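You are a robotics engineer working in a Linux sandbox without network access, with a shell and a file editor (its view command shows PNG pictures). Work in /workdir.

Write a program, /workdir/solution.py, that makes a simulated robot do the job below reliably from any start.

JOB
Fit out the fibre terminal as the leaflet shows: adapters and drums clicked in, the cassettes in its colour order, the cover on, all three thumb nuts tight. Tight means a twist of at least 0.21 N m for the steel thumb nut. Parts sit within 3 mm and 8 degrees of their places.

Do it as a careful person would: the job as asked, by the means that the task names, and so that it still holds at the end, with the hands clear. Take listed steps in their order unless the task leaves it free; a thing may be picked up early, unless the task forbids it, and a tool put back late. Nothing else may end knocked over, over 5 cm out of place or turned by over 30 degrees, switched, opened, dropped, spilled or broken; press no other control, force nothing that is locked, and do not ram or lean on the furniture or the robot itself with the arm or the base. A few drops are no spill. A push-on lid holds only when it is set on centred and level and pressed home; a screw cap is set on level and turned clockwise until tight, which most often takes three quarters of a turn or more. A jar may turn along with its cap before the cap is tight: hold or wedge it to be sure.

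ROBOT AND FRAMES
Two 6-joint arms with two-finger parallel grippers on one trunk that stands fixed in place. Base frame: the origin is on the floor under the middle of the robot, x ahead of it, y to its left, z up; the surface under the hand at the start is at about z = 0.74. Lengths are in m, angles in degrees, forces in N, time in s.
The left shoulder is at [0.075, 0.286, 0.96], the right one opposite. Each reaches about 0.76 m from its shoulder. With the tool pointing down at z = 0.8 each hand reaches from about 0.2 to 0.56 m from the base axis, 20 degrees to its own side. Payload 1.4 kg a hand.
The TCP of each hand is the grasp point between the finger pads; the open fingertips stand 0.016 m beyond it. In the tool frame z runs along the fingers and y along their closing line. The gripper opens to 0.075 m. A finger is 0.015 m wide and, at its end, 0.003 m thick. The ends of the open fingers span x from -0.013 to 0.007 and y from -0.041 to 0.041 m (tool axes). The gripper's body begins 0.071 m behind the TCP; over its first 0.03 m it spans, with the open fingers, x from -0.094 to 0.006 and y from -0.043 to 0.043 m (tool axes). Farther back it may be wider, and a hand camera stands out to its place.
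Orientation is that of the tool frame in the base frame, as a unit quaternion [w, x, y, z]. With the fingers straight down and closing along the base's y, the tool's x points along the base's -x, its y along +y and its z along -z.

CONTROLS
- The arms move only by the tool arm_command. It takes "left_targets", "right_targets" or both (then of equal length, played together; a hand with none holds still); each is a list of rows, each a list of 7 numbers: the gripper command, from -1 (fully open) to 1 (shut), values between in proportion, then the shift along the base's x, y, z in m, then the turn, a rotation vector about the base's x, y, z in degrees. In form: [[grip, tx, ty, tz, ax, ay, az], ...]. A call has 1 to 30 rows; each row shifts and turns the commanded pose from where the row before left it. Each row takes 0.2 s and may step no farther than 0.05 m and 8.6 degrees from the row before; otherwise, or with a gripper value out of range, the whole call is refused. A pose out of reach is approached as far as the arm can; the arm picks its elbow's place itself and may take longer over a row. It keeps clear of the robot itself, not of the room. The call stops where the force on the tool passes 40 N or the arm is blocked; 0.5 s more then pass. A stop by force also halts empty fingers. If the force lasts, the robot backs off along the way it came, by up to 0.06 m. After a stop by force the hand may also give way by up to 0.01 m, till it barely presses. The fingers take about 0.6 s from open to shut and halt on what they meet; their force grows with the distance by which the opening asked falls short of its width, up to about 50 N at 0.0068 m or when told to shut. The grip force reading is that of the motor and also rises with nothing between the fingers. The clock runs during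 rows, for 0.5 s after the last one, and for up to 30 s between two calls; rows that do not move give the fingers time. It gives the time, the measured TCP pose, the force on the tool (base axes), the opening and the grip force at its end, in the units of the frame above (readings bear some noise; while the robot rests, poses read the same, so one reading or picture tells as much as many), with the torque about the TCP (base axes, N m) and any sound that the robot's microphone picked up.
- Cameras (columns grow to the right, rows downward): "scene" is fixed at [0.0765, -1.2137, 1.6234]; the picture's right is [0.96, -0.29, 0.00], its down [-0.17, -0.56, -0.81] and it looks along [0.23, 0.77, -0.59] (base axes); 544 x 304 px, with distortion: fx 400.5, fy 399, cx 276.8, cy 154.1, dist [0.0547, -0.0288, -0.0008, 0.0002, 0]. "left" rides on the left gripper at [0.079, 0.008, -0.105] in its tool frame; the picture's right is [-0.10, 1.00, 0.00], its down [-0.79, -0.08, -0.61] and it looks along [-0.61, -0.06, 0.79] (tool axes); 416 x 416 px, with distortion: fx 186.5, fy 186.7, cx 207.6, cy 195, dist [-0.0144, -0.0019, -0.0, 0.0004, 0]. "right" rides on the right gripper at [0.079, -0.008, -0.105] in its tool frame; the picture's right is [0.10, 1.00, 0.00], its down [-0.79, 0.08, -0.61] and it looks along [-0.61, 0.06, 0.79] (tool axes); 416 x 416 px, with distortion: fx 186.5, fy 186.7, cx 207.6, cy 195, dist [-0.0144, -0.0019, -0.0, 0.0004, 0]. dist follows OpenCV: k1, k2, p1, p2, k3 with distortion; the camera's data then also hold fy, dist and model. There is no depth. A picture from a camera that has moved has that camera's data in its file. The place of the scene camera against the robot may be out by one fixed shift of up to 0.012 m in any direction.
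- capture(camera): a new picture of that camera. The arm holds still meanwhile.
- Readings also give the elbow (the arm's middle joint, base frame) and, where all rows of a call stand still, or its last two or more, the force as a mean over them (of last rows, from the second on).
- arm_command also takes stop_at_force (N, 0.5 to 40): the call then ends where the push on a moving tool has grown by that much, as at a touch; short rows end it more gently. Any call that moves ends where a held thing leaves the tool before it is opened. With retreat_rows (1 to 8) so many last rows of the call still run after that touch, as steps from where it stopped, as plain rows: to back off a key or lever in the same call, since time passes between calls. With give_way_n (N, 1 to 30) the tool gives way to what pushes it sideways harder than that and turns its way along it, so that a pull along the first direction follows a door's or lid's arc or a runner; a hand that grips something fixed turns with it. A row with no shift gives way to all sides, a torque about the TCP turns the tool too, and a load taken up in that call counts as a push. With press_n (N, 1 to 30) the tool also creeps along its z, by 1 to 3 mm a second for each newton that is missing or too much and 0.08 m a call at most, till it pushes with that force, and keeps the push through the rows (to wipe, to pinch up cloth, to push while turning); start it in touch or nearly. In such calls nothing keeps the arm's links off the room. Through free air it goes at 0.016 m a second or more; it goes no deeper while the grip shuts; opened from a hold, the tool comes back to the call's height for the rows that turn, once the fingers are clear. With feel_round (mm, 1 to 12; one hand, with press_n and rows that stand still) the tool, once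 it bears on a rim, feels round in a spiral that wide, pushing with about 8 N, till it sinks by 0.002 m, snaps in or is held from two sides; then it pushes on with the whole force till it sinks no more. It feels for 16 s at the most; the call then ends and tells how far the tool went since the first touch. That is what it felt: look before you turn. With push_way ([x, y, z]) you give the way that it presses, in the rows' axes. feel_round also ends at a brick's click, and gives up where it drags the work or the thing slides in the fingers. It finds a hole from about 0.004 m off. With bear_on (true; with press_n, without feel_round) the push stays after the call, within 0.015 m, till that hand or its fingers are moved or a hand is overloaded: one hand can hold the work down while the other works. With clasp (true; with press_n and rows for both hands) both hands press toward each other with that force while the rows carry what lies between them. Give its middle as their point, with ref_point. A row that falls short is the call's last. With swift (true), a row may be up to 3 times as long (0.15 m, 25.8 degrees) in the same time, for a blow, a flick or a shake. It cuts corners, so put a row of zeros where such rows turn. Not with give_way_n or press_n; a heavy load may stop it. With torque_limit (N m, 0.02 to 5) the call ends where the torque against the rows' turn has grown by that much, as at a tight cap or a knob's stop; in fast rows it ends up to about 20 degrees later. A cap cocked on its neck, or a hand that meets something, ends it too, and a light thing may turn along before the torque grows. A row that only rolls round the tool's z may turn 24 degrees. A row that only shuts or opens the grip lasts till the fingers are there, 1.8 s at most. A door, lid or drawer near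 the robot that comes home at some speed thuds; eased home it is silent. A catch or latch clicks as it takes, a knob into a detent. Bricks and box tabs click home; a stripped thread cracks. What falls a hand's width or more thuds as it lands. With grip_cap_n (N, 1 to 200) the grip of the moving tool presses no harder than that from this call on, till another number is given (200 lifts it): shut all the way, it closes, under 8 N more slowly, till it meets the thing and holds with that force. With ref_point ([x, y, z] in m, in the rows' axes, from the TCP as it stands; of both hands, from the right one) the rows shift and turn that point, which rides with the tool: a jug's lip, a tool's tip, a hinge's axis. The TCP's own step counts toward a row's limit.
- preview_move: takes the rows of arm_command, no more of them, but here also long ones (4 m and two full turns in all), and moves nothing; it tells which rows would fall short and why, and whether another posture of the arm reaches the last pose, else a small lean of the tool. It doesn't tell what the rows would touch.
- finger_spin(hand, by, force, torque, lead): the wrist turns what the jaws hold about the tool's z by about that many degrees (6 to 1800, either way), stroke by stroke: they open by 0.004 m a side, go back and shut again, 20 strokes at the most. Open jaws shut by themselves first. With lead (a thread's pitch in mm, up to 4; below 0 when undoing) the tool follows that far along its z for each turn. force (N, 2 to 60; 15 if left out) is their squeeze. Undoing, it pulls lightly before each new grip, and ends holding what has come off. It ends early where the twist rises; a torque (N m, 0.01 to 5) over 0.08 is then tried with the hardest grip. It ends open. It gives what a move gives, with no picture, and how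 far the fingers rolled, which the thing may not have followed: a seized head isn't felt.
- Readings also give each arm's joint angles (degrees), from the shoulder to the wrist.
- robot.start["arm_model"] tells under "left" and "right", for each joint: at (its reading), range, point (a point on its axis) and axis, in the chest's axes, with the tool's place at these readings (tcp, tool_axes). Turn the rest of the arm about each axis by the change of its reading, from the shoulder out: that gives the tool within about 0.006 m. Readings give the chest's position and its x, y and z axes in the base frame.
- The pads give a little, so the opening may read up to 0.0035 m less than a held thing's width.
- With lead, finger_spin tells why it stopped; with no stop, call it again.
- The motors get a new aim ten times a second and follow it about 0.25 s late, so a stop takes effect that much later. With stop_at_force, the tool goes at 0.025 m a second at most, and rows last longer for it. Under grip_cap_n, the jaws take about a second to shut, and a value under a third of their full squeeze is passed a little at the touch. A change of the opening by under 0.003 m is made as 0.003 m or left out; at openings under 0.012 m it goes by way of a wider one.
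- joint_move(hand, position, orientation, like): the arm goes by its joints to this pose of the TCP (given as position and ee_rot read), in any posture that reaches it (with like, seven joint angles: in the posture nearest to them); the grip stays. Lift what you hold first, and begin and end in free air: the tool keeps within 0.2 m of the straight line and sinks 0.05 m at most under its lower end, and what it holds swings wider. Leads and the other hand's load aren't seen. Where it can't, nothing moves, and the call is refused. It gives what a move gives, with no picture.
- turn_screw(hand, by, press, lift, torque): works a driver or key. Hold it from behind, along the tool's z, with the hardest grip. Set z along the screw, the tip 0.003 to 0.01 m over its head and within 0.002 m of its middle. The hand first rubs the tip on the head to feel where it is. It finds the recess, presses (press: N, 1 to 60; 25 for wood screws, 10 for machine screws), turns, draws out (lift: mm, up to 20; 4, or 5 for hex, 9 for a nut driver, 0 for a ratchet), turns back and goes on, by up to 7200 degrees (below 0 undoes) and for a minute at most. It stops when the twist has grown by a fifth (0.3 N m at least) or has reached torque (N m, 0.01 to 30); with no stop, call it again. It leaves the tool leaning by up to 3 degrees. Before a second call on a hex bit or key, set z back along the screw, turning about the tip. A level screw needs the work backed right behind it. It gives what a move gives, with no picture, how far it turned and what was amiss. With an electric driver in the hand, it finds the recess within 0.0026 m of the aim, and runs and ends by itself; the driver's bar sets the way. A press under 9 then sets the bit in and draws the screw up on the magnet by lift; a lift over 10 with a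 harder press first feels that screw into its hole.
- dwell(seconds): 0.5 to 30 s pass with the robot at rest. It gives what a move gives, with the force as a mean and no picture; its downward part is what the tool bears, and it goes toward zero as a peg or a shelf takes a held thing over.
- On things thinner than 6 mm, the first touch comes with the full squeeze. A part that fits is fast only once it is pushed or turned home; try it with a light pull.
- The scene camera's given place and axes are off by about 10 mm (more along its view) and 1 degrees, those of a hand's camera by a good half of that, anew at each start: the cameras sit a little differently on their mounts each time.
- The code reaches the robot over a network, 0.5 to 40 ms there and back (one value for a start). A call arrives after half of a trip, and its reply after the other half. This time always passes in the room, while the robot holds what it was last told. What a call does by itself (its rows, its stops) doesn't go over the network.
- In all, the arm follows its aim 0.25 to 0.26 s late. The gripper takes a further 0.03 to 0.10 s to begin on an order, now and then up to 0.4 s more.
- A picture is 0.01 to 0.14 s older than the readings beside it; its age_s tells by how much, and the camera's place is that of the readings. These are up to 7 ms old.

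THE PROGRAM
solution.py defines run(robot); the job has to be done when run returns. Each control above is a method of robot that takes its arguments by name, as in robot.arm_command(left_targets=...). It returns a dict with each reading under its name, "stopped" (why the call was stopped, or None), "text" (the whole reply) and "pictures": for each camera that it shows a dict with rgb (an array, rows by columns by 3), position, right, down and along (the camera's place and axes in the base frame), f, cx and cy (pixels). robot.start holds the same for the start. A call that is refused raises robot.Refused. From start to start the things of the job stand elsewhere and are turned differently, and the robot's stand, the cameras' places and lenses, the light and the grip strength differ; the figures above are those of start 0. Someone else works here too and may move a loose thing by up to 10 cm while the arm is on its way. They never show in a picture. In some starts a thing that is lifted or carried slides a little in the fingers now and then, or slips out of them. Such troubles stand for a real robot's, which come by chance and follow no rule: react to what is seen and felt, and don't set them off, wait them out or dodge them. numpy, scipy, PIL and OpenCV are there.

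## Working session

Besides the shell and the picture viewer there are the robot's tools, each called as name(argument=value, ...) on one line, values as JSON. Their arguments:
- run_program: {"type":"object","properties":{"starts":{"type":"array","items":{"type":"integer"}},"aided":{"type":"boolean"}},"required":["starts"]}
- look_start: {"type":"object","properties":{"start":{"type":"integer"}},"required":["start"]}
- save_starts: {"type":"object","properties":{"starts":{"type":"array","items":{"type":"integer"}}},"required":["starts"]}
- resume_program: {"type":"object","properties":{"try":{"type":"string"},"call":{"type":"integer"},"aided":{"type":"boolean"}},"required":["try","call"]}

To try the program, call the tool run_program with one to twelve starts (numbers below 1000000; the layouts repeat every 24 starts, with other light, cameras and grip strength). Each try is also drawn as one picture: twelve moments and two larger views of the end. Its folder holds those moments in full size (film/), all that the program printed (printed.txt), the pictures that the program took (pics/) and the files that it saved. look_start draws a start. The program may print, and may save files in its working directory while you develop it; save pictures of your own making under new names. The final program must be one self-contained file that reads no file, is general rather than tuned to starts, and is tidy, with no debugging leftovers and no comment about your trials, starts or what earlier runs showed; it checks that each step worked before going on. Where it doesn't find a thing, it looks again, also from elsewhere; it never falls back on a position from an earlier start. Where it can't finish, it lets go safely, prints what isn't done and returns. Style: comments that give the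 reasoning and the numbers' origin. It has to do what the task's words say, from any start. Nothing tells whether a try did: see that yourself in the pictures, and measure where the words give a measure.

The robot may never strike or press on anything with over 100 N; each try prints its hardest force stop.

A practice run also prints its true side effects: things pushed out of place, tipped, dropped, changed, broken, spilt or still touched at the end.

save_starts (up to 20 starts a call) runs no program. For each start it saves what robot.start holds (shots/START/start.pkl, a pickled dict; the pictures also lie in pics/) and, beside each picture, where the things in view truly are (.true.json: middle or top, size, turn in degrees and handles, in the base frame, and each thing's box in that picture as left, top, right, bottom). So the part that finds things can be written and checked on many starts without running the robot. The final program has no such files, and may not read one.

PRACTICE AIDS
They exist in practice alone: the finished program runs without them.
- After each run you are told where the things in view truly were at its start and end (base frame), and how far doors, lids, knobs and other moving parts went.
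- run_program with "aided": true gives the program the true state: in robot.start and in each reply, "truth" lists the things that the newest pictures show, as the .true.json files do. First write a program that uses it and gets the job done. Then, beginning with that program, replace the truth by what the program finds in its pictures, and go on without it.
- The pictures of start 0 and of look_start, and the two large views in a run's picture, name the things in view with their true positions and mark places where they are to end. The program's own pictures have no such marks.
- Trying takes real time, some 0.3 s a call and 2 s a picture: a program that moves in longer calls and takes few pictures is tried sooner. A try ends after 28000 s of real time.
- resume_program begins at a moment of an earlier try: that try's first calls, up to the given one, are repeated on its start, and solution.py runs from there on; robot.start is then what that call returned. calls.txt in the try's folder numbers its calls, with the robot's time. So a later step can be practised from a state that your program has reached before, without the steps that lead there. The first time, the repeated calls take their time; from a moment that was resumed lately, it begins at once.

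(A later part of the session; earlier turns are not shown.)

```bash
cd /workdir; cat src/h_plan.py | sed -n 1,330p
```

```text
# ---------------------------------------------------------------- planning
#
# Ways to do a thing are compared by cost. One unit is about what ten degrees of
# tilt, 10 mm less leeway or 1.5 mm less room add to the risk.

STAGING, CLEARING = 5.0, 6.0  # costs of putting a part down on the way, and of moving another aside
SPARE = 7  # leeway that fitting needs: the two arms see a place up to so many mm apart


def effort(arm, hold, tools, spare=0.0):
    """Cost of these tool poses for the arm alone; infinite with less than spare leeway."""
    leeway = arm.access(tools) - spare
    cost = abs(hold.tilt - 8) / 10 + 1.5 * hold.rough + np.maximum(20 - leeway, 0) / 10
    return np.where(leeway > 0, cost, np.inf)


def crowding(room):
    return np.where(room > 0, 0.7 * np.maximum(4 - room, 0), np.inf)


def over_stroke(costs):
    """A nut needs strokes of 60 degrees about a heading, and is sooner done with 120."""
    def worst(steps):
        return np.max([np.roll(costs, i, -1) for i in range(-steps, steps + 1)], 0)

    return np.minimum(worst(2) + 1.5, worst(4))


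def pinches(thing, mount):
    """Holds on a fallen part, each with a cost. All have the jaws nearly square to two of its faces.

    The part is let go at another tilt, which turns it towards upright; from there it has
    to right itself, or be taken again. The less it leans and the less it falls, the better;
    well beyond a right angle it only falls back on its head.
    """
    kind, R = thing.kind, thing.lie[:3, :3]
    body = (kind.skin[0] - kind.middle) @ R.T
    centre = apply(thing.lie, kind.middle)[2]
    floor = FLOOR * thing.aboard - thing.pose[2, 3]
    tilts = np.arange(-63, 50, 7)
    turns = pointing(0, tilts * DEG)
    tips = (FINGERTIPS @ turns.transpose(0, 2, 1))[..., 2].min(1)
    hand = hand_points(WIDEST, mount)
    hand = hand[hand[:, 2] < 0]
    least = tips - ((hand @ turns.transpose(0, 2, 1))[..., 2] - 4 - 0.04 * np.linalg.norm(hand - TIP[:3, 3], axis=1)).min(1)
    for heading in range(0, 360, 10):
        across = rot(2, heading * DEG)[:, 1]
        faces = abs(across @ R)
        skew = np.arccos(min(max(np.hypot(*faces[:2]), faces[2]) if kind.round else faces.max(), 1)) / DEG
        width = np.ptp(body @ across) + 1
        if skew > 22 or width > 64:
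            continue
        for tilt, depth in itertools.product((-24, -12, 0, 12, 24, 36, 46), (7, 1)):
            hold = Hold(width, max(centre - depth, floor + 0.5), tilt, [heading])
            hold.slack = np.clip(width - 6, 4, 11)
            part = inverse(hold.poses[0]) @ thing.lie
            lean = np.arccos(np.clip(turns[:, 2] @ part[:3, 2], -1, 1)) / DEG
            hang = np.maximum(tips - (apply(part, kind.skin[0]) @ turns[:, 2].T).min(0), 0)
            costs = lean / 12 + 5 * (lean > 106) + np.maximum(least - hang, 0) / 12 + abs(tilts - 8) / 40
            i = costs.argmin()
            hold.release = Hold(width, max(least[i], hang[i]) + 2, tilts[i], kind.holds[0].headings / DEG)
            yield hold, costs[i] + skew / 8 + (depth < 5)


class Job(Handling):
    """Decides, again after every action, what brings the leaflet's next step nearer."""

    def __init__(self, robot):
        super().__init__(robot)
        self.steps = leaflet_steps()
        self.fitters = {}  # kinds that only these arms can get hold of
        self.errand = None  # a part that the housing has made way for, and the housing as it stood
        self.refusal = robot.Refused
        self.leniency = defaultdict(int)  # degrees of tilt beyond a kind's steepest, where nothing else helps
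        self.misfits = defaultdict(int)  # failed fittings by seat, arm and hold, where the housing now stands
        self.searches = 0
        self.unrest, self.chance = 0, np.random.default_rng(0)

    def varied(self, costs):
        """After setbacks the costs get a random share, so that the same attempt is not repeated."""
        return costs + 0.8 * min(self.unrest, 4) * self.chance.random(np.shape(costs))

    def open_steps(self):
        steps = [[seat for seat in step if not seat.fast] for step in self.steps]
        return [step for step in steps if step]

    # ---- grips

    def rated(self, arm, tools, opening, costs, own=None, ignored=()):
        """These costs with those of the hand's surroundings, and the loose things in its way."""
        costs, good, blockers = costs.copy(), np.flatnonzero(np.isfinite(costs)), defaultdict(list)
        movable = [thing for thing in self.loose if thing is not own and thing not in ignored]
        room = self.clearance(arm, tools[good], opening, self.obstacles(*movable, *ignored), own)
        good, room = good[room > 0], room[room > 0]
        costs[np.setdiff1d(np.arange(len(costs)), good)] = np.inf
        for thing in movable:
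            if len(good) and apart(tools[good], thing.pose).min() < thing.kind.radius + 150:
                free = self.clearance(arm, tools[good], opening, [thing], own)
                room = np.where(free > 0, np.minimum(room, free), room)
                for i in good[free <= 0]:
                    blockers[i].append(thing)
                    costs[i] += CLEARING
        costs[good] += crowding(room)
        return costs, blockers

    def grips(self, holds, pose, gape, own=None, spare=0.0, strokes=False, ignored=()):
        """The best grip for each arm and hold on a part at this pose, the cheapest first."""
        found = []
        for arm, hold in itertools.product(self.arms, holds):
            tools = pose @ hold.poses
            costs = effort(arm, hold, tools, spare)
            costs, blockers = self.rated(arm, tools, min(hold.width + gape, WIDEST), costs, own, ignored)
            costs = over_stroke(costs) if strokes else costs
            costs = self.varied(costs + abs(backward(arm.shoulder, tools)[0][:, 5]) / (120 * DEG))
            i = costs.argmin()
            if np.isfinite(costs[i]):
                found.append(Grip(costs[i], arm, hold, hold.headings[i], blockers[i]))
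        return sorted(found, key=lambda grip: grip.cost)

    def picks(self, thing):
        if not thing.fallen:
            return self.grips(thing.kind.holds, thing.pose, GAPE, thing)
        costs = dict(pinches(thing, self.arms[0].mount))
        picks = [grip._replace(cost=grip.cost / 2 + costs[grip.hold]) for grip in self.grips(costs, thing.pose, GAPE, thing)]
        return sorted(picks, key=lambda grip: grip.cost)[:4]

    def fitting_holds(self, kind):
        return [hold for hold in kind.holds if not hold.rough and hold.tilt <= kind.steepest + self.leniency[kind]]

    def fits(self, seat):
        fits = self.grips(self.fitting_holds(seat.kind), self.place_of(seat, 0), RELEASE,
                          spare=SPARE, strokes=seat.kind is NUT, ignored=[seat.thing])
        tried = [(fit, self.misfits[seat, fit.arm, fit.hold]) for fit in fits]
        return sorted((fit._replace(cost=fit.cost + 2.5 * n) for fit, n in tried if n < 3), key=lambda fit: fit.cost)

    # ---- moving parts about

    def free_spots(self, thing, keep_clear=()):
        """Poses on the table with room for a part, and a cost for being tight or far."""
        kind = thing.kind
        yaws = [0] if kind.round else np.arange(0, 180, 22.5) * DEG
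        spots = flat(*mesh(np.arange(self.table[0][0] + 30, 640, 25), span(620, 25), yaws))
        spots = spots[self.on_table(kind, spots) > (-20 if kind is COVER else 15)]
        for old in thing.former + [thing.pose] * (not thing.held):
            spots = spots[(apart(spots, old) > 30) | (abs(wrapped(yaw_of(spots) - yaw_of(old), np.pi)) * (not kind.round) > 15 * DEG)]
        room = np.full(len(spots), 80.0)
        for other in self.obstacles(thing) + list(keep_clear):
            room = np.minimum(room, other.gap(kind, spots))
            spots, room = spots[room > 14], room[room > 14]
        return spots, self.varied(np.maximum(45 - room, 0) / 12 + apart(spots, thing.pose) / 400)

    def best_spot(self, thing, picks, fits, keep_clear=()):
        """The cheapest (cost, pick, pose) to put a part down so that one of the fits can follow, or
        at least so that their arm can fetch it. Without fits, either arm should be able to."""
        spots, base = self.free_spots(thing, keep_clear)
        own = [fit.arm for fit in fits] or self.arms
        nexts = [(fit.arm, fit.hold, fit.cost) for fit in fits]
        nexts += [(arm, hold, 2 * STAGING * bool(fits)) for arm in set(own) for hold in thing.kind.holds[1:len(TILTS)]]
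        efforts, checked = {}, {}

        def hoped(arm, hold):
            if (arm, hold) not in efforts:
                efforts[arm, hold] = effort(arm, hold, spots[:, None] @ hold.poses, spare=8)
            return efforts[arm, hold].min(1)

        def actual(arm, hold, i):
            if (arm, hold, i) not in checked:
                tools, opening = spots[i] @ hold.poses, hold.width + GAPE + 4
                costs, blockers = self.rated(arm, tools, opening, efforts[arm, hold][i], thing, [thing])
                costs[list(blockers)] = np.inf
                checked[arm, hold, i] = costs.min(), hold.headings[costs.argmin()]
            return checked[arm, hold, i]

        # Reach alone gives a least cost for all at once; the room for the hand is checked from the best on.
        firsts = np.array([pick.cost + base + hoped(pick.arm, pick.hold.release) for pick in picks])
        seconds = np.array([extra + hoped(arm, hold) for arm, hold, extra in nexts])
        best = (np.inf, None, None)
        for _ in range(600 if len(spots) else 0):
            totals = firsts.min(0) + seconds.min(0)
            i = totals.argmin()
            if totals[i] >= best[0] - 0.3:
                break
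            a, b = firsts[:, i].argmin(), seconds[:, i].argmin()
            cost, heading = actual(picks[a].arm, picks[a].hold.release, i)
            firsts[a, i] = picks[a].cost + base[i] + cost
            seconds[b, i] = nexts[b][2] + actual(*nexts[b][:2], i)[0]
            if firsts[a, i] + seconds[b, i] < best[0]:
                best = (firsts[a, i] + seconds[b, i], picks[a], spots[i] @ flat(0, 0, heading))
        return best

    def best_rake(self, thing):
        """The cheapest (cost, arm, tool, shift, blockers) to draw a part towards an arm."""
        kind, options = thing.kind, []
        # A tall part rolls over rather than slides, so it is only raked when it is far off.
        far = min(apart(thing.pose, frame(arm.shoulder)) for arm in self.arms) > 560
        for arm in self.arms if far or not kind.tall else ():
            home = (arm.shoulder - thing.pose[:3, 3]) * [1, 1, 0]
            heading, distance = np.arctan2(-home[1], -home[0]), np.linalg.norm(home)
            points = apply(thing.pose, kind.handles)
            point = points[np.argmax(points @ home)]
            yaw, tilt, roll = mesh(heading + span(20, 20) * DEG, np.arange(10, 59, 8) * DEG, span(84, 28) * DEG)
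            tools = frame(R=pointing(yaw, tilt, roll)) @ inverse(TIP)
            tools = moved(tools, point - np.outer(tip_height(tools), UP))
            for turn, length in itertools.product(span(60, 20) * DEG, (45, 90, 135)):
                shift = rot(2, turn) @ home * length / distance
                gain = min(distance - np.linalg.norm(home - shift), distance - 480)
                swept = self.trail(thing, point, shift)
                hit = [t for t in self.obstacles(thing) if t.gap(kind, swept).min() < min(8, t.gap(kind, swept[:1])[0] - 2)]
                edge = self.on_table(kind, swept)
                if gain < 15 or not set(hit) <= set(self.loose) or edge.min() < min(10, edge[0] - 4):
                    continue
                leeway = np.minimum(arm.leeway(tools), arm.leeway(moved(tools, shift)))
                costs = np.where(leeway > 0, tilt / DEG / 15 + np.maximum(15 - leeway, 0) / 8, np.inf)
                costs[np.argsort(costs)[12:]] = np.inf
                blockers = defaultdict(list)
                for share in (0, 0.5, 1):
                    costs, more = self.rated(arm, raised(moved(tools, share * shift), 4), SHUT, costs, ignored=[thing])
                    for i, things in more.items():
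                        blockers[i] += things
                i = costs.argmin()
                cost = costs[i] + CLEARING * len(hit) + max(40 - edge[-1], 0) / 10 - gain / 25
                options.append((self.varied(cost), arm, tools[i], shift, hit + blockers[i]))
        return min(options, key=lambda option: option[0], default=(np.inf,) * 5)

    @staticmethod
    def trail(thing, point, shift):
        """Poses of a part that is drawn by a point: it trails behind like a cart."""
        poses, count = [thing.pose], int(np.linalg.norm(shift) / 9)
        for _ in range(count):
            lever = (point - poses[-1][:3, 3]) * [1, 1, 0]
            turn = np.cross(lever, shift / count)[2] / (lever @ lever + 0.6 * thing.kind.radius ** 2)
            poses.append(frame(point + shift / count) @ flat(0, 0, turn) @ frame(-point) @ poses[-1])
            point = point + shift / count
        return np.array(poses)

    def transfer(self, thing, fits=(), keep_clear=(), waiting=()):
        """One action towards having the part at a better place. Those waiting for that
        are not moved for it in turn."""
        waiting = {thing, *waiting}
        picks = [pick for pick in self.picks(thing) if not waiting & set(pick.blockers)]
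        cost, pick, spot = self.best_spot(thing, picks, fits, keep_clear) if picks else (np.inf, None, None)
        if pick and not pick.blockers:
            DEV('PLAN stage', thing.kind.name, pick.arm.name, pick.hold.tilt, DEV.xyw(thing.pose), '->', DEV.xyw(spot), cost)  #dbg
            thing.former.append(thing.pose)
            self.errand = self.errand if self.errand and self.errand[0].kind is not thing.kind else None
            self.take(thing, pick)
            return self.put(pick.arm, spot)
        if picks and not pick and fits and not {pick.arm for pick in picks} & {fit.arm for fit in fits}:
            # There is no room to pass it over, so the housing comes to an arm that can take it.
            self.fitters[thing.kind] = {pick.arm for pick in picks}
            return self.relocate()
        if thing.aboard:  # the housing is brought to where a capsule could be fitted at that place
            thing.former.append(thing.pose)
            if len(thing.former) > 2:
                self.disbelieve(thing, "cannot be got hold of")
            x, y, _ = (inverse(self.housing.pose) @ thing.pose)[:3, 3]
            return self.relocate(steps=[[Seat("fallen part", CAPSULE, x, y, RIM, RIM)]])
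        cost, arm, tool, shift, blockers = self.best_rake(thing)
        if np.isfinite(cost) and not blockers and (thing.fallen or thing.pose[2, 3] < 2):
            DEV('PLAN rake', thing.kind.name, arm.name, DEV.xyw(thing.pose), shift, DEV.xyw(tool)[4], cost)  #dbg
            return self.rake(thing, arm, tool, shift)
        blockers = pick.blockers if pick else [t for t in blockers if t not in waiting] if np.isfinite(cost) else []
        if blockers:
            way = [Thing(thing.kind, moved(thing.pose, share * (0 if pick else shift))) for share in (0, 0.5, 1)]
            return self.transfer(blockers[0], (), [*keep_clear, *way], waiting)
        home = (min(SHOULDERS.values(), key=lambda s: abs(s[1] - thing.pose[1, 3])) - thing.pose[:3, 3]) * [1, 1, 0]
        way = [Thing(thing.kind, moved(thing.pose, home * length / np.linalg.norm(home))) for length in (0, 60, 120, 180)]
        if min(t.gap(HOUSING, self.housing.pose[None])[0] for t in way) > 70:
            self.disbelieve(thing, "is out of reach")
        self.errand = (thing, Thing(HOUSING, self.housing.pose))
        self.relocate(away_from=way)

    # ---- moving the housing

    def seat_costs(self, seat, poses):
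        """Cost of fitting a seat with the housing at each pose, with leeway to spare."""
        seats = list(itertools.chain(*self.steps))
        seats = seats[:seats.index(seat)] if seat in seats else []
        around_it = [Thing(HOUSING, np.eye(4))] + [Thing(other.kind, other.pose) for other in seats]
        best = np.full(len(poses), np.inf)
        for arm, hold in itertools.product(self.fitters.get(seat.kind, self.arms), self.fitting_holds(seat.kind)):
            tools = seat.pose @ hold.poses
            crowded = crowding(self.clearance(arm, tools, hold.width + RELEASE, around_it) - 0.3)
            # A part on the other arm's side has to be passed over, which for the cover takes much room.
            if all(t.pose[1, 3] * arm.side < -130 for t in self.loose if t.kind is seat.kind):
                crowded += STAGING * (3 if seat.kind is COVER else 0.7)
            near = np.flatnonzero(apart(poses @ seat.pose, frame(arm.shoulder)) < 540 + 3.5 * hold.tilt)
            for part in np.array_split(near, len(near) // 500 + 1):
                costs = np.full((len(part), len(tools)), np.inf)
                usable = np.isfinite(crowded)
                costs[:, usable] = effort(arm, hold, poses[part, None] @ tools[usable], 2 * SPARE) + crowded[usable]
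                best[part] = np.minimum(best[part], (over_stroke(costs) if seat.kind is NUT else costs).min(1))
        return best

    def housing_paths(self):
        """Cheapest ways (mm) to slide the housing to the poses of a grid about its own."""
        x, y, yaw = *self.housing.pose[:2, 3], yaw_of(self.housing.pose)
        xs, ys, yaws = x + span(200, 16), y + span(340, 20), yaw + np.arange(36) * 10 * DEG
        poses = flat(*np.meshgrid(xs, ys, yaws, indexing="ij"))
        toll = np.where(self.on_table(HOUSING, poses) > -15, 1.0, np.inf)
        for thing in self.fixtures + self.loose:
            now = thing.gap(HOUSING, self.housing.pose[None])[0]
            # The footprint repeats after half a turn.
            room = np.stack([thing.gap(HOUSING, row[:, :18].reshape(-1, 4, 4)).reshape(-1, 18) for row in poses])
            room = np.tile(room, 2)
            fixed = thing in self.fixtures
            price = np.inf if fixed else 25 if thing.kind is COVER else 6  # of moving it out of the way
            risk = np.maximum(30 - room, 0) / 30 + fixed * (np.maximum(20 - room, 0) / 4) ** 2
            toll += np.where(room < min(8 if fixed else 18, now - 1), price, risk)
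        index = np.arange(toll.size).reshape(toll.shape)
        padded = np.pad(np.pad(index, ((1, 1), (1, 1), (0, 0)), "edge"), ((0, 0), (0, 0), (1, 1)), "wrap")
        links = []
        for i, j, k in itertools.product(range(3), repeat=3):
            to = padded[i:i + len(xs), j:j + len(ys), k:k + len(yaws)]
            cost = (1 + np.linalg.norm(np.multiply([i - 1, j - 1, k - 1], [16, 20, 26]))) * toll.ravel()[to]
            good = np.isfinite(cost + toll) & (to != index)
            links.append(np.c_[cost[good], index[good], to[good]])
        cost, a, b = np.vstack(links).T
        start = index[len(xs) // 2, len(ys) // 2, 0]
        lengths, before = csgraph.dijkstra(csr_matrix((cost, (a, b)), (toll.size,) * 2), indices=start, return_predecessors=True)
        return poses.reshape(-1, 4, 4), lengths, before

    def choose_place(self, poses, lengths, away_from, steps):
        """The pose for the housing that serves the most of the steps to come, soonest."""
        nodes = np.argsort(lengths)[:np.isfinite(lengths).sum()]
        nodes = np.r_[nodes[:6000], nodes[6000::5]]
        if away_from:
            room = np.min([thing.gap(HOUSING, poses[nodes]) for thing in away_from], 0)
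```

```bash
cd /workdir; cat src/h_plan.py | sed -n 330,640p
```

```text
            room = np.min([thing.gap(HOUSING, poses[nodes]) for thing in away_from], 0)
            nodes = nodes[room > np.clip(room[0] + 40, 30, 75)]
        for old in self.housing.former:
            nodes = nodes[misplaced(poses[nodes], old) > 18]
        if len(steps) > 1 and steps[-2][0].kind is COVER:  # with the cover on, the walls cannot be held
            steps = steps[:-2] + [steps[-2] + steps[-1]]
        scores, alive = self.varied(lengths[nodes] / 80), np.arange(len(nodes))
        for n, step in enumerate(steps):
            if not len(alive):
                break
            costs = np.array([self.seat_costs(seat, poses[nodes[alive]]) for seat in step])
            served = np.isfinite(costs).all(0)
            if n == 0 and not away_from:
                in_part = np.isfinite(costs).any(0) & (step[0].kind is not COVER)
                scores[alive] += np.where(served, 0, np.where(in_part, 10, np.inf))
            alive = alive[served]
            scores[alive] += costs[:, served].mean(0) / 4 - 2
        scores[alive] -= 4
        if not np.isfinite(scores).any():
            self.fitters.clear()
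            for kind in {seat.kind for seat in steps[0] if not away_from}:
                self.leniency[kind] += 7
            raise Trouble("there is no better place for the housing")
        DEV('PLAN place', DEV.xyw(self.housing.pose), '->', DEV.xyw(poses[nodes[scores.argmin()]]), lengths[nodes[scores.argmin()]], 'all' * (scores.argmin() in alive), len(nodes))  #dbg
        return nodes[scores.argmin()]

    def relocate(self, away_from=None, steps=None):
        """Slide the housing to a better place, clearing the way and changing grips as needed."""
        self.housing.former.append(self.housing.pose)
        self.misfits.clear()
        poses, lengths, before = self.housing_paths()
        node = self.choose_place(poses, lengths, away_from, steps or self.open_steps())
        path = [node]
        while before[path[0]] >= 0:
            path.insert(0, before[path[0]])
        path = poses[path]
        lane = [Thing(HOUSING, pose) for pose in path[::2]] + [Thing(HOUSING, path[-1])]
        for _ in range(16):
            path = path[misplaced(path, self.housing.pose).argmin():]
            ahead = np.array([self.housing.pose, *path[min(1, len(path) - 1):]])
            self.find_lost()
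            hit = [t for t in self.loose if t.gap(HOUSING, ahead).min() < min(14, t.gap(HOUSING, ahead[:1])[0] - 2)]
            if not hit:
                grip, count = self.best_slide(ahead)
                hit = grip.blockers
            if hit:
                self.transfer(hit[0], keep_clear=lane, waiting=[self.housing])
            else:
                DEV('PLAN slide', grip.arm.name, grip.hold.tilt, count, len(ahead))  #dbg
                self.slide(grip, ahead[:count])
                if count == len(ahead):
                    return

    def best_slide(self, path):
        """The grip on the housing that serves best along the path, and for how many of its poses."""
        options = []
        for arm, hold in itertools.product(self.arms, BY_HANDLE if self.covered else HOUSING.holds):
            for heading, pose in zip(hold.headings, hold.poses):
                tools = path @ pose
                inside = [t for t in self.obstacles() if t.seat or t.aboard or t is self.housing]
                room = self.clearance(arm, tools[:1], hold.width + 20, inside)
                costs = effort(arm, hold, tools, spare=8) + crowding(room)
                count = int(np.isfinite(costs).cumprod().sum())
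                if count > 1:
                    costs, blockers = self.rated(arm, tools[:count], hold.width + 20, costs[:count], ignored=inside)
                    count = int(np.isfinite(costs).cumprod().sum())
                    count = min([i for i in blockers if i > 1] + [count])
                if count > 1:
                    # A pull or push through the middle turns the housing least against the pads.
                    way = (path[count - 1] - path[0])[:2, 3]
                    lever = (tools[0] - path[0])[:2, 3]
                    skew = abs(lever[0] * way[1] - lever[1] * way[0]) / (np.linalg.norm(way) + 40)
                    cost = self.varied(costs[:count].mean() + skew / 50 + 8 * (1 - count / len(path)))
                    options.append((Grip(cost, arm, hold, heading, blockers[0] + blockers[1]), count))
        if not options:
            raise Trouble("the housing cannot be held")
        return min(options, key=lambda option: option[0].cost)

    # ---- missing parts

    def find_lost(self):
        if self.housing_in_doubt:
            self.seek_housing(self.nearest_arm(self.housing.pose[:3, 3]))
            self.housing_in_doubt = False
        if self.lost:
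            thing, self.lost, known = self.lost, None, len(self.things)
            self.look_for(thing.kind, thing.pose[:3, 3] * [1, 1, 0])
            if len(self.things) == known:  # unknown, it might be run into
                self.search(thing.kind)

    def look_for(self, kind, place):
        """Look round a place for a part, standing or else fallen."""
        arm, shots, known = self.nearest_arm(place), [], sum(t.kind is kind for t in self.things)
        for turn in (0, 60, -60):
            shots.append(self.look_at(arm, place, 245, turn))
            self.take_stock(shots[-1:])
            if sum(t.kind is kind for t in self.things) > known:
                return self.tumbled.discard(kind)
        if kind is COVER or any(self.holds_nut(seat, shots) for seat in self.open_steps()[0] if seat.kind is kind is NUT):
            return
        pose = self.hunt(kind, place, shots)
        if pose is not None:
            self.enter(kind, pose)

    def holds_nut(self, seat, shots):
        """Whether a missing nut has stayed on this stud, where its colour does not give it away.
        Up to 0.6 of its edges are found on a bare stud, too."""
        if seat.thing:
            return False
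        self.things.append(Thing(NUT, seat.pose))
        self.assign(seat, self.things[-1])
        if np.mean(sorted((self.seen_seated(shot, seat, 15) or [0])[0] for shot in shots)[1:]) < 0.63:
            self.forget(seat.thing)
        else:
            self.tumbled.discard(NUT)
        return bool(seat.thing)

    def enter(self, kind, pose):
        """Take note of a part that has been found after a fall. It may have fallen onto its seat."""
        thing, middle = Thing(kind, levelled(pose)), apply(pose, kind.middle)
        self.things.append(thing)
        self.tumbled.discard(kind)
        upright = pose[2, 2] > np.cos(15 * DEG)
        for seat in self.open_steps()[0]:
            x, y, z = apply(inverse(self.place_of(seat, 0)), middle) - kind.middle
            square = kind.round or abs(wrapped(yaw_of(pose) - yaw_of(self.housing.pose), np.pi)) < 8 * DEG
            if seat.kind is kind and not seat.thing and upright and square and np.hypot(x, y) < 3.5 and z < seat.depth + 4:
                return self.assign(seat, thing)
        thing.aboard = bool(HOUSING.beyond(self.housing.pose, middle) < 0)
        if thing.aboard or not upright:
            thing.pose = flat(*middle[:2], yaw_of(pose), apply(pose, kind.skin[0])[:, 2].max() - kind.height)
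            thing.lie = inverse(thing.pose) @ pose

    def search(self, kind):
        """Look over the whole table for a part, and closer where something odd shows.
        After each third search in vain the housing is moved, as it may hide the part."""
        shots, known = self.survey(), len(self.things)
        self.take_stock(shots)
        if len(self.things) == known and kind is not COVER:
            for point in self.suspects(self.clues(shots, kind), np.r_[np.mean(self.table, 0), 0], 640, 4):
                if len(self.things) == known:
                    self.look_for(kind, point * [1, 1, 0])
        if len(self.things) == known:
            self.searches += 1
            if self.searches % 3 == 0:
                self.mirages = []
                rear = apply(self.housing.pose, HOUSING.corners)[:, 0].max()
                self.relocate(away_from=[Thing(NUT, flat(rear, self.housing.pose[1, 3]))])
            raise Trouble(f"the {kind.name} is not to be seen")

    # ---- the job

    def advance(self, seats):
        """One action for these seats, which may be fitted in any order."""
        self.find_lost()
        for thing in self.things:
            if thing.fallen:
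                return self.transfer(thing)
        for seat in seats:
            if seat.thing:
                return self.secure(seat)
        if self.errand:
            wanted, place = self.errand
            near = [t for t in self.loose if t.kind is wanted.kind and apart(t.pose, wanted.pose) < 200]
            if near:
                return self.transfer(min(near, key=lambda t: apart(t.pose, wanted.pose)), keep_clear=[place])
            self.errand = None
        if seats[0].kind is COVER:  # once it is on, the housing is twice as high and hard to move
            if NUT in self.missing:
                return self.search(NUT)
            margin = [Thing(HOUSING, moved(self.housing.pose, 35 * way)) for way in circle(4)]
            for thing in (thing for thing in self.loose if thing.kind is NUT):
                if self.housing.gap(NUT, thing.pose[None])[0] < 35 or not self.picks(thing):
                    return self.transfer(thing, keep_clear=margin)
        options, stray = [], []
        picks = {thing: self.picks(thing) for thing in self.loose if any(seat.kind is thing.kind for seat in seats)}
        if not picks:
            return self.search(seats[0].kind)
        for order, seat in enumerate(seats):
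            fits = self.fits(seat)
            if seat.kind is COVER and not all(self.fits(nut) for nut in self.steps[-1]):
                continue
            for thing in picks:
                if thing.kind is seat.kind and fits:
                    stray.append((not picks[thing], fits[0].cost, thing, fits))
                    options += [(pick.cost + fit.cost + 0.3 * order, thing, pick, seat, fit, fits)
                                for pick, fit in itertools.product(picks[thing], fits)
                                if pick.arm is fit.arm and pick.hold is fit.hold]
        if not stray:
            return self.relocate()
        if not options:
            return self.transfer(*min(stray, key=lambda option: option[:2])[2:])
        cost, thing, pick, seat, fit, fits = min(options, key=lambda option: option[0])
        if cost > 7 and self.best_spot(thing, picks[thing], fits)[0] + STAGING < cost:
            return self.transfer(thing, fits)
        blockers = pick.blockers + fit.blockers
        if set(blockers) - {thing}:
            return self.transfer((set(blockers) - {thing}).pop(), keep_clear=[self.housing, thing], waiting=[thing])
        DEV('PLAN fit', seat.name, pick.arm.name, pick.hold.tilt, pick.cost, fit.cost)  #dbg
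        self.take(thing, pick)
        self.misfits[seat, fit.arm, fit.hold] += 1
        (self.start_thread if seat.kind is NUT else self.fit)(seat, fit)
        self.misfits.clear()

    def secure(self, seat):
        """Press home a part that is on its seat but has not clicked or is not right down."""
        if seat.kind is NUT:
            fits = [fit for fit in self.fits(seat) if not fit.blockers]
            if not fits:
                return self.relocate()
            self.misfits[seat, fits[0].arm, fits[0].hold] += 1
            self.screw(seat, fits[0])
            return self.misfits.clear()
        options = []
        for arm in self.arms:
            yaw, tilt = mesh(np.arange(0, 360, 15) * DEG, np.array([0, 8, 16, 24]) * DEG)
            tools = frame(R=pointing(yaw, tilt)) @ inverse(TIP)
            tools = seat.pose @ moved(tools, seat.kind.button - np.outer(tip_height(tools), UP))
            world = self.housing.pose @ tools
            costs = np.where(arm.leeway(world) > 0, tilt / DEG / 10 + np.maximum(20 - arm.leeway(world), 0) / 10, np.inf)
            costs = self.varied(self.rated(arm, raised(world, 3), SHUT, costs, ignored=[seat.thing])[0])
            options.append((costs.min(), arm, tools[costs.argmin()]))
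        cost, arm, tool = min(options, key=lambda option: option[0])
        if not np.isfinite(cost):
            return self.relocate()
        seat.tries += 1
        clicked = self.poke(seat, arm, tool)
        # A part that is right down and has borne the hardest push twice cannot click any more.
        seat.fast = seat.fast and (clicked or seat.tries > 1)

    def recover(self):
        """Put down whatever is held. What is caught stays where it is, or it would lift the housing."""
        for arm in (arm for arm in self.arms if not arm.thing and arm.asked == SHUT):
            arm.jaws(arm.opening + GAPE)  # they may have caught something
        for arm in (arm for arm in self.arms if arm.thing):
            if arm.opening < arm.hold.width - 7:
                self.dropped(arm)
            thing, seat, self.engaged = arm.thing, self.engaged, None
            if arm.load[2, 3] < OVER_POSTS - 10:
                start = arm.goal = arm.tool
                with contextlib.suppress(Stopped):
                    arm.line(raised(start, 17))
                DEV('test lift', arm.tool[2, 3] - start[2, 3])  #dbg
                if arm.tool[2, 3] - start[2, 3] < 7:
                    arm.line(start)
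                    self.let_go(arm, seat)
                    return None if seat else self.lose_sight(thing, tumbled=True)
            spot = self.best_spot(thing, [Grip(0, arm, arm.hold, 0, [])], ())[2]
            self.put(arm, self.taken_from if spot is None else spot)

    def get_bearings(self):
        """Map the table and all that is loose on it, with a second round if something is missing or doubtful."""
        if self.table:
            self.seek_housing(self.nearest_arm(self.housing.pose[:3, 3]))
        else:
            self.calibrate()
        shots = self.survey()
        self.things = [thing for thing in self.things if thing not in self.loose or thing.fallen]
        self.map_table(shots)
        self.take_stock(shots, least=0.35)
        if self.missing:
            self.take_stock(shots + self.survey())

    def attempt(self, action):
        """Whether the action went through without a setback."""
        try:
            action()
            return True
        except (Trouble, self.refusal) as trouble:
            print("Setback:", trouble)
            DEV('TROUBLE', trouble)  #dbg
            self.unrest += 1
            return False
        except Exception:  #dbg
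            DEV.crash()  #dbg
            self.unrest += 1  #dbg

    def work(self):
        """Go on till all is done, or till 30 actions in a row have brought no part home."""
        if not any(self.attempt(self.get_bearings) for _ in range(3)):
            return
        idle, done = 0, 0
        while self.open_steps() and idle < 30:
            if self.attempt(self.recover):
                # When nothing has worked for long, the map itself may be wrong.
                stale = idle in (12, 22) and self.unrest > 8
                self.attempt(self.get_bearings if stale else lambda: self.advance(self.open_steps()[0]))
            count = sum(seat.fast for step in self.steps for seat in step)
            idle, self.unrest = idle + 1, self.unrest + 0.5 * (idle > 6)
            if count > done:
                idle, done, self.unrest, self.housing.former = 0, count, 0, []

    def finish(self):
        """Leave nothing in the hands, and both of them clear of the work."""
        any(self.attempt(self.recover) for _ in range(3))
        for arm in self.arms:
            any(self.attempt(lambda: self.park(arm)) for _ in range(2))


def run(robot):
    robot = DEV.watch(robot)  #dbg
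    job = Job(robot)
    DEV.job(job)  #dbg
    try:
        job.work()
    finally:
        job.finish()
    left = [seat.name for step in job.open_steps() for seat in step]
    print("Not done: " + ", ".join(left) if left else "The terminal is fitted out.")
    DEV.save()  #dbg
```

```bash
cd /workdir; cat src/f_bench.py
```

```text
# --------------------------------------------------------------- the bench

CROSSING = 112  # least height of a hand between places: the handle of the fitted cover is 90 high
SURE = 0.57  # true sightings of a part from close by score over 0.6, chance fits under 0.55


def misplaced(A, B):
    """How far the housing's corners lie apart at two poses, or at one and each of many."""
    return np.linalg.norm(apply(A, HOUSING.corners) - apply(B, HOUSING.corners), axis=-1).max(-1)


class Thing:
    """A part, at a pose on the bench or on its seat in the housing, or a fixture.

    The pose of a fallen part is an upright stand-in with the same middle and top.
    """

    def __init__(self, kind, pose):
        self.kind, self.pose, self.seat = kind, pose, None
        self.held = False
        self.former = []  # poses that it was moved away from
        self.lie = None  # of a fallen part: its true pose in the stand-in's axes
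        self.aboard = False  # whether it has fallen into the housing

    @property
    def fallen(self):
        return self.lie is not None

    @property
    def place(self):
        """Its true pose, whichever way up it lies."""
        return self.pose @ self.lie if self.fallen else self.pose

    def gap(self, kind, poses):
        """Room in plan view between this thing and one of that kind at each pose, up to 80 mm."""
        room = np.minimum(self.kind.beyond(self.pose, poses[:, :3, 3]) - kind.radius, 80)
        near = room < 80
        inside = room[near] + kind.radius - kind.half.min()
        room[near] = np.minimum(kind.beyond(poses[near], apply(self.pose, self.kind.outline)).min(-1), inside)
        return np.minimum(room, 80)


class Bench:
    """What is known of the work place, and how the cameras find it out."""

    def __init__(self, robot):
        self.arms = [Arm(robot, name) for name in SHOULDERS]
        self.housing = Thing(HOUSING, flat(540, 0))  # only where to look first
        self.things = []
        self.mirages = []  # things that a closer look did not find
        self.tumbled = set()  # kinds of which the missing part may lie any way up
        self.fixtures = [Thing(TRUNK, np.eye(4))]
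        self.strip = self.leaflet = self.table = None
        self.parked = set()
        self.surveys = 0

    @property
    def loose(self):
        return [thing for thing in self.things if not (thing.seat or thing.held or thing.aboard)]

    @property
    def missing(self):
        return [kind for kind in KINDS if sum(thing.kind is kind for thing in self.things) < kind.count]

    def set_housing(self, pose):
        for thing in self.things:
            if thing.seat or thing.aboard:
                thing.pose = pose @ (thing.seat.pose if thing.seat else inverse(self.housing.pose) @ thing.pose)
        self.housing.pose = pose

    def assign(self, seat, thing):
        seat.thing, seat.fast, seat.tries = thing, False, 0
        thing.seat, thing.pose = seat, self.housing.pose @ seat.pose

    def forget(self, thing):
        self.things.remove(thing)
        if thing.seat:
            thing.seat.thing, thing.seat.fast = None, False

    def obstacles(self, *but):
        return [t for t in [self.housing] + self.things + self.fixtures if t not in but and not t.held]

    def screens(self, *but):
        """Things that may hide others from a camera."""
        return [(t.kind.shape, t.place) for t in self.things if t not in but and not t.held and t.kind is not COVER]

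    def on_table(self, kind, poses):
        """How far the footprint lies inside the table's edges at each pose."""
        corners = apply(poses, kind.outline if kind.round else kind.corners)[..., :2]
        return np.minimum(corners - self.table[0], self.table[1] - corners).min((-1, -2))

    def clearance(self, arm, poses, opening, obstacles, own=None, lean=0.04):
        """The least room round the hand at each pose, beyond a margin, up to 8 mm.

        The margin is 1.5 mm at the fingertips and grows with the distance from
        them, for a tool that leans two degrees more than it should. If the hand comes
        for a part of its own, nothing else may be between the jaws or hide it from the camera;
        but to get at one that has fallen into the housing, the fingers may even brush the walls.
        """
        points = hand_points(opening, arm.mount)
        solid = len(points)
        if own and not own.aboard:
            jaws = np.transpose(mesh((-5, 5), span(opening / 2, 4), [10]))
            points = np.vstack([points, jaws, np.linspace((0, 0, -8), arm.mount[:3, 3], 16)])
        margin = (-1.5 if own and own.aboard else 1.5) + lean * np.linalg.norm(points - TIP[:3, 3], axis=1)
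        world = apply(poses, points)
        room = np.where(points[:, 2] < 0, world[..., 2], np.inf)
        for thing in obstacles:
            hull = thing.kind.hull
            if len(poses) and apart(poses, thing.pose).min() < hull.radius + 200:
                local = apply(inverse(thing.place), world)
                near = ((local > hull.low - 15) & (local < hull.high + 15)).all(-1)
                near[:, solid:] &= thing is not own
                room[near] = np.minimum(room[near], hull.distance(local[near]))
        return np.minimum((room - margin).min(1), 8)

    # ---- moving a camera about

    def look(self, arm):
        return arm.look([(t.kind.hull if t.kind is COVER else t.kind.shape, t.place) for t in self.obstacles()])

    def travel(self, arm, goal, opening=None):
        """Take one hand to a pose, with the other out of its way."""
        for other in self.arms:
            if other is not arm:
                self.park(other)
        self.parked.discard(arm)
        # At the crossing height the leaflet has leant 40 mm back from its foot.
        fence = apply(self.leaflet.pose, LEAFLET.outline)[:, 0].min() + 20 if self.leaflet else np.inf
        arm.cross(goal, CROSSING, fence, opening)

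    def park(self, arm):
        if arm not in self.parked:
            arm.cross(frame([270, 420 * arm.side, 230], pointing(25 * DEG * arm.side, 0)), CROSSING, np.inf)
            self.parked.add(arm)

    def vantages(self, arm, target, distances):
        """Poses that show the target from these distances, 16 degrees from the tool's z,
        in the half of the picture that the fingers leave free; also their tilts and rolls."""
        heading = np.arctan2(*(target - arm.shoulder)[1::-1])
        yaw, tilt, roll, distance = mesh(heading + span(30, 30) * DEG, np.arange(0, 41, 8) * DEG,
                                         span(90, 30) * DEG, distances)
        R = pointing(yaw, tilt, roll)
        sight = arm.mount[:3, 3] + np.outer(distance, [-np.sin(16 * DEG), 0, np.cos(16 * DEG)])
        poses = frame(target - np.einsum("nij,nj->ni", R, sight), R)
        good = (arm.leeway(poses) > 5) & (poses[:, 2, 3] > CROSSING) & (poses[:, 1, 3] * arm.side > -170)
        good[good] = self.clearance(arm, raised(poses[good], -25), WIDEST, self.obstacles()) > 5
        return poses[good], tilt[good], roll[good]

    def look_at(self, arm, target, distance, turn=0.0):
        """A picture of the target from as steeply above as may be, with a roll near turn (degrees)."""
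        poses, tilt, roll = self.vantages(arm, np.asarray(target, float), np.multiply(distance, [1, 1.2, 1.5, 1.9]))
        if not len(poses):
            raise Trouble(f"the {arm.name} camera cannot get a view")
        far = np.linalg.norm(poses[:, :3, 3] - target, axis=1)
        best = poses[np.argmin(tilt / DEG + 0.25 * abs(roll / DEG - turn) + 0.15 * far)]
        self.travel(arm, best, None if arm.thing else WIDEST)
        return self.look(arm)

    def nearest_arm(self, point):
        return min(self.arms, key=lambda arm: abs(arm.shoulder[1] - point[1]) + 80 * (arm in self.parked))

    # ---- the housing, and the arms' errors

    @property
    def covered(self):
        return any(thing.seat and thing.kind is COVER for thing in self.things)

    def sight_housing(self, shot, reach, others=()):
        """The housing as this picture shows it near where it is expected, or None."""
        # The cover dims the housing's own edges, so under it the coloured parts are fitted too.
        # In milky reflections as few as 0.4 of all edges are then found, and 0.3 by chance.
        dimmed = 0.16 * (self.covered or any(thing.held and thing.kind is COVER for thing in self.things))
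        inside = [thing for thing in self.things if dimmed and thing.seat and (thing.seat.fast or thing.kind is COVER)]
        shape = assembly(*(thing.seat for thing in inside))
        others = self.screens(*inside) + list(others)
        best = (None, 0)
        for reach in sorted({reach, 25}):
            pose, share = refind_housing(shot, self.housing.pose, reach, others, shape=shape)
            DEV.fit(shot, 'closed' if self.covered else 'housing', pose, share)  #dbg
            DEV('housing', DEV.six(step_to(self.housing.pose, pose)), share)  #dbg
            # A fit that barely moves the housing needs less evidence than one that does.
            moved_by = misplaced(pose, self.housing.pose)
            level = not self.table or (abs(pose[2, 3]) < 12 and pose[2, 2] > np.cos(3 * DEG))
            merit = level * (share + dimmed - (0.54 if moved_by < 7 else 0.63))
            best = max(best, (pose, merit), key=lambda result: result[1])
            if merit > 0.14 + dimmed / 2:
                break
        return best[0]

    def seek_housing(self, arm):
        """Look for the housing from one place after another; the picture and its pose in it."""
        for dx, dy, turn in ((0, 0, 0), (0, 0, -60), (-70, 50, 30), (70, -50, -30), (-70, -70, 0), (70, 70, 60)):
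            shot = self.look_at(arm, self.housing.pose[:3, 3] + [dx, dy, 0], 360, turn * arm.side)
            pose = self.sight_housing(shot, 25)
            pose = find_housing(shot) if pose is None else pose
            if pose is not None:
                self.set_housing(levelled(pose))
                return shot, pose
        raise Trouble("the housing is not to be seen")

    def calibrate(self):
        """Find each arm's joint offsets from views of the housing in very different postures."""
        sightings = []
        for arm in self.arms:
            shot = Shot(arm.robot.start["pictures"][arm.name], arm)
            arm.balance = arm.balance * shot.white_balance()
            arm.find_fingers([shot])
        for arm in self.arms:
            shot, pose = self.seek_housing(arm)
            own = [(shot, inverse(shot.pose) @ pose)]
            poses = self.vantages(arm, self.housing.pose[:3, 3], (270, 350))[0]
            angles = backward(arm.shoulder, poses)[0] * [3, 2, 2, 1.5, 1.5, 0.5]  # by their usual ranges
            chosen = [np.linalg.norm(angles - angles.mean(0), axis=1).argmax()]
            while len(chosen) < 7:
                chosen.append(np.linalg.norm(angles[:, None] - angles[chosen], axis=2).min(1).argmax())
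            for i in sorted(chosen, key=lambda i: angles[i, 5] * arm.side):
                self.fit_arms(sightings + own)
                self.travel(arm, poses[i])
                shot = self.look(arm)
                pose = self.sight_housing(shot, 25)
                pose = find_housing(shot) if pose is None else pose
                if pose is not None:
                    own.append((shot, inverse(shot.pose) @ pose))
            arm.find_fingers([shot for shot, _ in own])
            sightings += own
        self.fit_arms(sightings)

    def fit_arms(self, sightings):
        """Joint offsets, camera leans and the housing's place that best explain the sightings.

        A sighting is good to about 1 mm and 0.25 degrees, and one far off counts for little.
        Offsets are expected within 3 degrees, a camera's lean about the fingertips within 0.4.
        """
        def unpack(x):
            for arm, part in zip(self.arms, x[3:].reshape(2, 9)):
                arm.offsets, arm.lean = part[:6], part[6:]
            return flat(*x[:3])

        def misses(x):
            housing = unpack(x)
            steps = [step_to(housing, shot.arm.true_pose(shot.q) @ shot.arm.mount @ seen) for shot, seen in sightings]
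            steps = np.array(steps) / np.repeat([1, 0.25 * DEG], 3)
            size = (steps ** 2).mean(1, keepdims=True) / 6 + 1e-9
            steps *= np.sqrt(np.log1p(size) / size)
            return np.r_[steps.ravel(), x[3:] / np.tile(np.repeat([3, 0.4], [6, 3]) * DEG, 2)]

        x = np.concatenate([self.housing.pose[:2, 3], [yaw_of(self.housing.pose)]]
                           + [np.r_[arm.offsets, arm.lean] for arm in self.arms])
        result = least_squares(misses, x, x_scale=np.r_[100, 100, np.ones(19)], method="lm", xtol=1e-4, ftol=1e-4)
        self.set_housing(unpack(result.x))
        DEV('fit_arms', len(sightings), result.x[:2], result.x[2:] / DEG, 'rms', np.sqrt((result.fun[:-18].reshape(-1, 6) ** 2).mean(1)))  #dbg

    # ---- the table and the loose parts

    def survey(self):
        """Pictures of the whole table. Each further survey takes them from other places."""
        x, y, turn = ((0, 0, 0), (-50, 70, 60), (50, -60, -60), (0, 110, -30))[self.surveys % 4]
        self.surveys += 1
        places = ((500, 130), (340, 130), (340, 400), (500, 400), (660, 400), (660, 130))
        return [self.look_at(arm, [a + x, (b + y) * arm.side, 0], 330, turn)
                for arm in sorted(self.arms, key=lambda arm: arm in self.parked) for a, b in places]

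    def map_table(self, shots):
        """Find the table's edges, the dark strip and the leaflet, steep views counting most."""
        xs, ys = np.arange(150, 1000, 3), np.arange(-800, 800, 3)

        def level(z):
            return np.stack(np.broadcast_arrays(xs[:, None], ys, z), -1)

        def share(colour, z):
            grid, votes, weights = level(z), 0, 1e-4
            for shot in shots:
                way = shot.pose[:3, 3] - grid
                weight = shot.shows(grid) * (way[..., 2] / np.linalg.norm(way, axis=-1)) ** 8
                votes = votes + weight * shot.sample(shot.pixels(grid), shot.colours[colour].astype(np.float32))
                weights = weights + weight
            return votes / weights

        bare = share("table", 0)
        front = xs[np.argmax(bare[:, abs(ys) < 450].mean(1) > 0.5)]
        sides = ys[bare[(xs > front) & (xs < front + 450)].mean(0) > 0.5]
        self.table = [[front, sides.min()], [front + 640, sides.max()]]
        # The strip lies along the front edge, and the leaflet stands at the back. Unlike
        # the black parts, the strip is narrow; and nowhere along it does the table show.
        depth = (xs[:, None] - front) * (ys > sides.min() + 20) * (ys < sides.max() - 20)
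        depth = depth * (HOUSING.beyond(self.housing.pose, level(0)) > 15)
        flanks = np.roll(bare, 6, 0) * np.roll(bare, -6, 0)
        narrow = share("black", STRIP.height) * (0.3 + flanks) + 0.5 * share("green", 17) - 1.5 * bare
        narrow = np.where((depth > 30) & (depth < 130), narrow, -1)
        self.strip = Thing(STRIP, best_oblong(narrow, xs, ys, STRIP.half - [0, 2], (6, 12), 90 + span(4, 1)))
        taken = (1 - 2 * bare) * (depth > 390) * (depth < 640)
        self.leaflet = Thing(LEAFLET, best_oblong(taken, xs, ys, LEAFLET.half - [5, 0], (0, 20), -90 + span(12, 1.5)))
        self.fixtures[1:] = [self.strip, self.leaflet]
        DEV('table', np.ravel(self.table), 'strip', DEV.xyw(self.strip.pose), 'leaflet', DEV.xyw(self.leaflet.pose))  #dbg

    def rests(self, kind, pose):
        """How a part at about this pose may be lying: as it is or, if it is an adapter,
        flat on the table, flat across the strip, or leaning on the strip's end."""
        along, across, _ = (inverse(self.strip.pose) @ pose)[:3, 3]
        past_end = abs(along) - STRIP.half[0]
        if kind not in (SINGLE, TWIN) or abs(across) > 20 or past_end > 25:
            return [pose]
        square = yaw_of(pose) + wrapped(yaw_of(self.strip.pose) - yaw_of(pose), np.pi)
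        rests = [flat(*pose[:2, 3], yaw, STRIP.height) for yaw in (yaw_of(pose), square) if past_end < 10]
        if past_end > -15:
            outward = np.sign(along * np.cos(square - yaw_of(self.strip.pose)))
            rests += [flat(*pose[:2, 3], square, 6) @ frame(R=rot(1, outward * tilt * DEG)) for tilt in (16, 25)]
        return rests + [levelled(pose)] * bool(past_end > 0)

    def sight(self, shot, kind, pose, reach, others, akin=True):
        """A loose part's pose in a picture, within reach of a guess, and how sure that is (up to 1).

        It is sought by its colours and, as glare may bleach them, then by its edges.
        """
        poses = around(pose, span(reach, max(2, reach / 10)), [0] if kind.round else span(reach / 2, 3))
        found = self.sight_at(shot, kind, best_painted(shot, kind, poses, others, akin)[0], others, akin)
        if found[1] < SURE and reach > 5:
            pose = poses[shot.scan(kind.shape, poses, others).argmax()]
            found = max(found, self.sight_at(shot, kind, pose, others, akin), key=lambda result: result[1])
        return found

    def sight_at(self, shot, kind, pose, others, akin):
        results = []
        for rest in self.rests(kind, pose):
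            level = rest[2, 2] > np.cos(8 * DEG)
            rest = slid_along_view(shot, pose, step_to(pose, rest))
            poses = around(rest, span(4, max(1, kind.radius / 80)), [0] if kind.round else span(min(8, 400 / kind.radius), 1.5))
            found, share = shot.search(kind.shape, poses, STANDING if level else LEANING, others)
            match = paint_match(shot, kind, found[None], others, akin)[0][0]
            DEV.fit(shot, kind.name, found, share, f'm{match:.2f}')  #dbg
            # The fit may have drifted along the view, and a round part's turn means nothing.
            found = slid_along_view(shot, found, np.r_[found[:3, :3].T @ UP * (rest - found)[2, 3], 0, 0, 0])
            found = frame(found[:3, 3], rest[:3, :3]) if kind.round else levelled(found, rest[2, 3]) if level else found
            # Edges and colours should agree, but very good edges will do alone. The cover's are faint.
            share += 0.15 * (kind is COVER)
            results.append((found, np.clip(match + 0.1, share - 0.3, share) + 0.05 * level))
        return max(results, key=lambda result: result[1])

    def take_stock(self, shots, least=0.0):
        """Add the parts that these pictures show, with at least this merit, and that are not yet known.

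        A true part shows in most of the pictures that have its place in view, though up to
        30 mm elsewhere; steep views count most.
        """
        def weight(shot, pose):
            return (1 + (apart(shot.pose, pose) / shot.pose[2, 3]) ** 2) ** -2

        def namesakes(pose):
            near = [min(spots[shot], key=lambda s: apart(s[1], pose), default=None) for shot in shots]
            return [(shot, s) for shot, s in zip(shots, near) if s and apart(s[1], pose) < 30]

        def support(pose):
            votes = {shot: match for shot, (match, _) in namesakes(pose)}
            views = [shot for shot in shots if shot in votes or paint_match(shot, kind, pose[None], screens)[1][0] > 1]
            return np.average([votes.get(shot, 0) for shot in views] + [0], weights=[weight(s, pose) for s in views] + [0.1])

        def claim(pose):
            for shot, taken in namesakes(pose):
                spots[shot] = [s for s in spots[shot] if s is not taken]

        def trust(pose):
            return 0.6 ** sum(t.kind is kind and apart(t.pose, pose) < 20 for t in self.mirages)

        # Upside down, a small part has much the same colours, so it is left to a closer search.
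        for kind in (kind for kind in self.missing if kind not in self.tumbled):
            known = [thing for thing in self.things if thing.kind is kind]
            screens = self.screens(*known) + [(HOUSING.shape, self.housing.pose)]
            spots = {shot: spot(shot, kind, 0, screens) for shot in shots}
            for thing in known:
                claim(thing.pose)
            found = []
            while len(found) < kind.count - len(known) + 2:
                rated = [(support(pose) * match ** 0.5 * trust(pose), weight(shot, pose), shot, pose)
                         for shot in shots for match, pose in spots[shot] if self.is_vacant(kind, pose)]
                score, _, shot, pose = max(rated, key=lambda r: r[0] * r[1] ** 0.3, default=(0, 0, 0, 0))
                if score < 0.25:
                    break
                claim(pose)
                pose, sureness = self.sight(shot, kind, pose, 4, screens, akin=False)
                DEV.stock(kind, score, pose, sureness)  #dbg
                found += [(score * sureness, pose)] if sureness > max(0.42, least / score) else []
            for _, pose in sorted(found, key=lambda f: -f[0]):
                if kind in self.missing and self.is_vacant(kind, pose):
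                    self.things.append(Thing(kind, pose))

    def is_vacant(self, kind, pose):
        """Whether a part could lie here: on the table, and not in something else."""
        others = [t for t in self.obstacles() if t is not self.strip or kind not in (SINGLE, TWIN)]
        return self.on_table(kind, pose) > -15 and all(
            t.gap(kind, pose[None])[0] > -7 - kind.radius / 8 and t.kind.beyond(t.pose, pose[:3, 3]) > 6 for t in others)

    # ---- fallen parts

    def clues(self, shots, kind, but=None):
        """The first picture that shows the housing places it, and the others are brought into agreement."""
        sightings = [(shot, self.sight_housing(shot, 15)) for shot in shots if shot.shows(self.housing.pose[None, :3, 3])[0]]
        for i, (shot, pose) in enumerate(sighting for sighting in sightings if sighting[1] is not None):
            self.set_housing(self.housing.pose if i else levelled(pose))
            shot.pose, shot.tool = self.housing.pose @ inverse(pose) @ [shot.pose, shot.tool]
        return [Clues(shot, kind, self.obstacles(but)) for shot in shots]

    def suspects(self, clues, place, reach, count):
        """Points within reach of a place where a fallen part may be, the likeliest first."""
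        kind = clues[0].kind
        points = np.transpose(mesh(span(reach, 4), span(reach, 4), (8, 16, 26, 38, 52, 68, 84))) + place
        points = points[(points[:, :2] > self.table[0]).all(1) & (points[:, :2] < self.table[1]).all(1)]
        points = points[(points[:, 2] < 20) | (HOUSING.beyond(self.housing.pose, points) < 8)]
        points = points[LEAFLET.beyond(self.leaflet.pose, points) > -20]
        votes, views = np.sum([clue.votes(points) for clue in clues], 0)
        scores, found = votes / (views + 1) - points[:, 2] / 1500, []
        for mirage in (thing for thing in self.mirages if thing.kind is kind and thing.fallen):
            scores[apart(frame(points), mirage.pose) < 15] *= 0.6
        while len(found) < count and scores.max(initial=0) > 0.1:
            found.append(points[scores.argmax()])
            DEV('suspect', found[-1], scores.max())  #dbg
            scores[np.linalg.norm((points - found[-1]) * [1, 1, 0.4], axis=1) < 8 + kind.radius] = 0
        return found

    def hunt(self, kind, place, shots):
        """The pose of a fallen part in pictures of a place from three sides, or None.

        Steel hardly stands out from the housing, but round parts are quick to try at many places.
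        True finds are more than 0.5 sure in the two better pictures, chance fits less.
        """
        clues = self.clues(shots, kind)
        points = self.suspects(clues, place, 140, 14 if kind.round else 3)
        if not points:
            return None
        pose = best_lie(clues, points, all_attitudes(kind), max(6, 0.4 * kind.radius), self.housing.pose)
        DEV('lie', kind.name, DEV.xyw(pose), [round(float(clue.sureness(pose)), 2) for clue in clues])  #dbg
        return pose if np.mean(sorted(clue.sureness(pose) for clue in clues)[1:]) > 0.5 else None

    def sight_fallen(self, shot, thing, reach):
        """Like sight, for the stand-in of a fallen part."""
        clue, = self.clues([shot], thing.kind, thing)
        lie, offsets = thing.place, span(reach - 4, 10)
        middle = apply(lie, thing.kind.middle)
        pose = best_lie([clue], middle + patch(offsets, offsets, 0), [lie[:3, :3]], 6, self.housing.pose)
        return moved(thing.pose, apply(pose, thing.kind.middle) - middle), clue.sureness(pose) + 0.12
```

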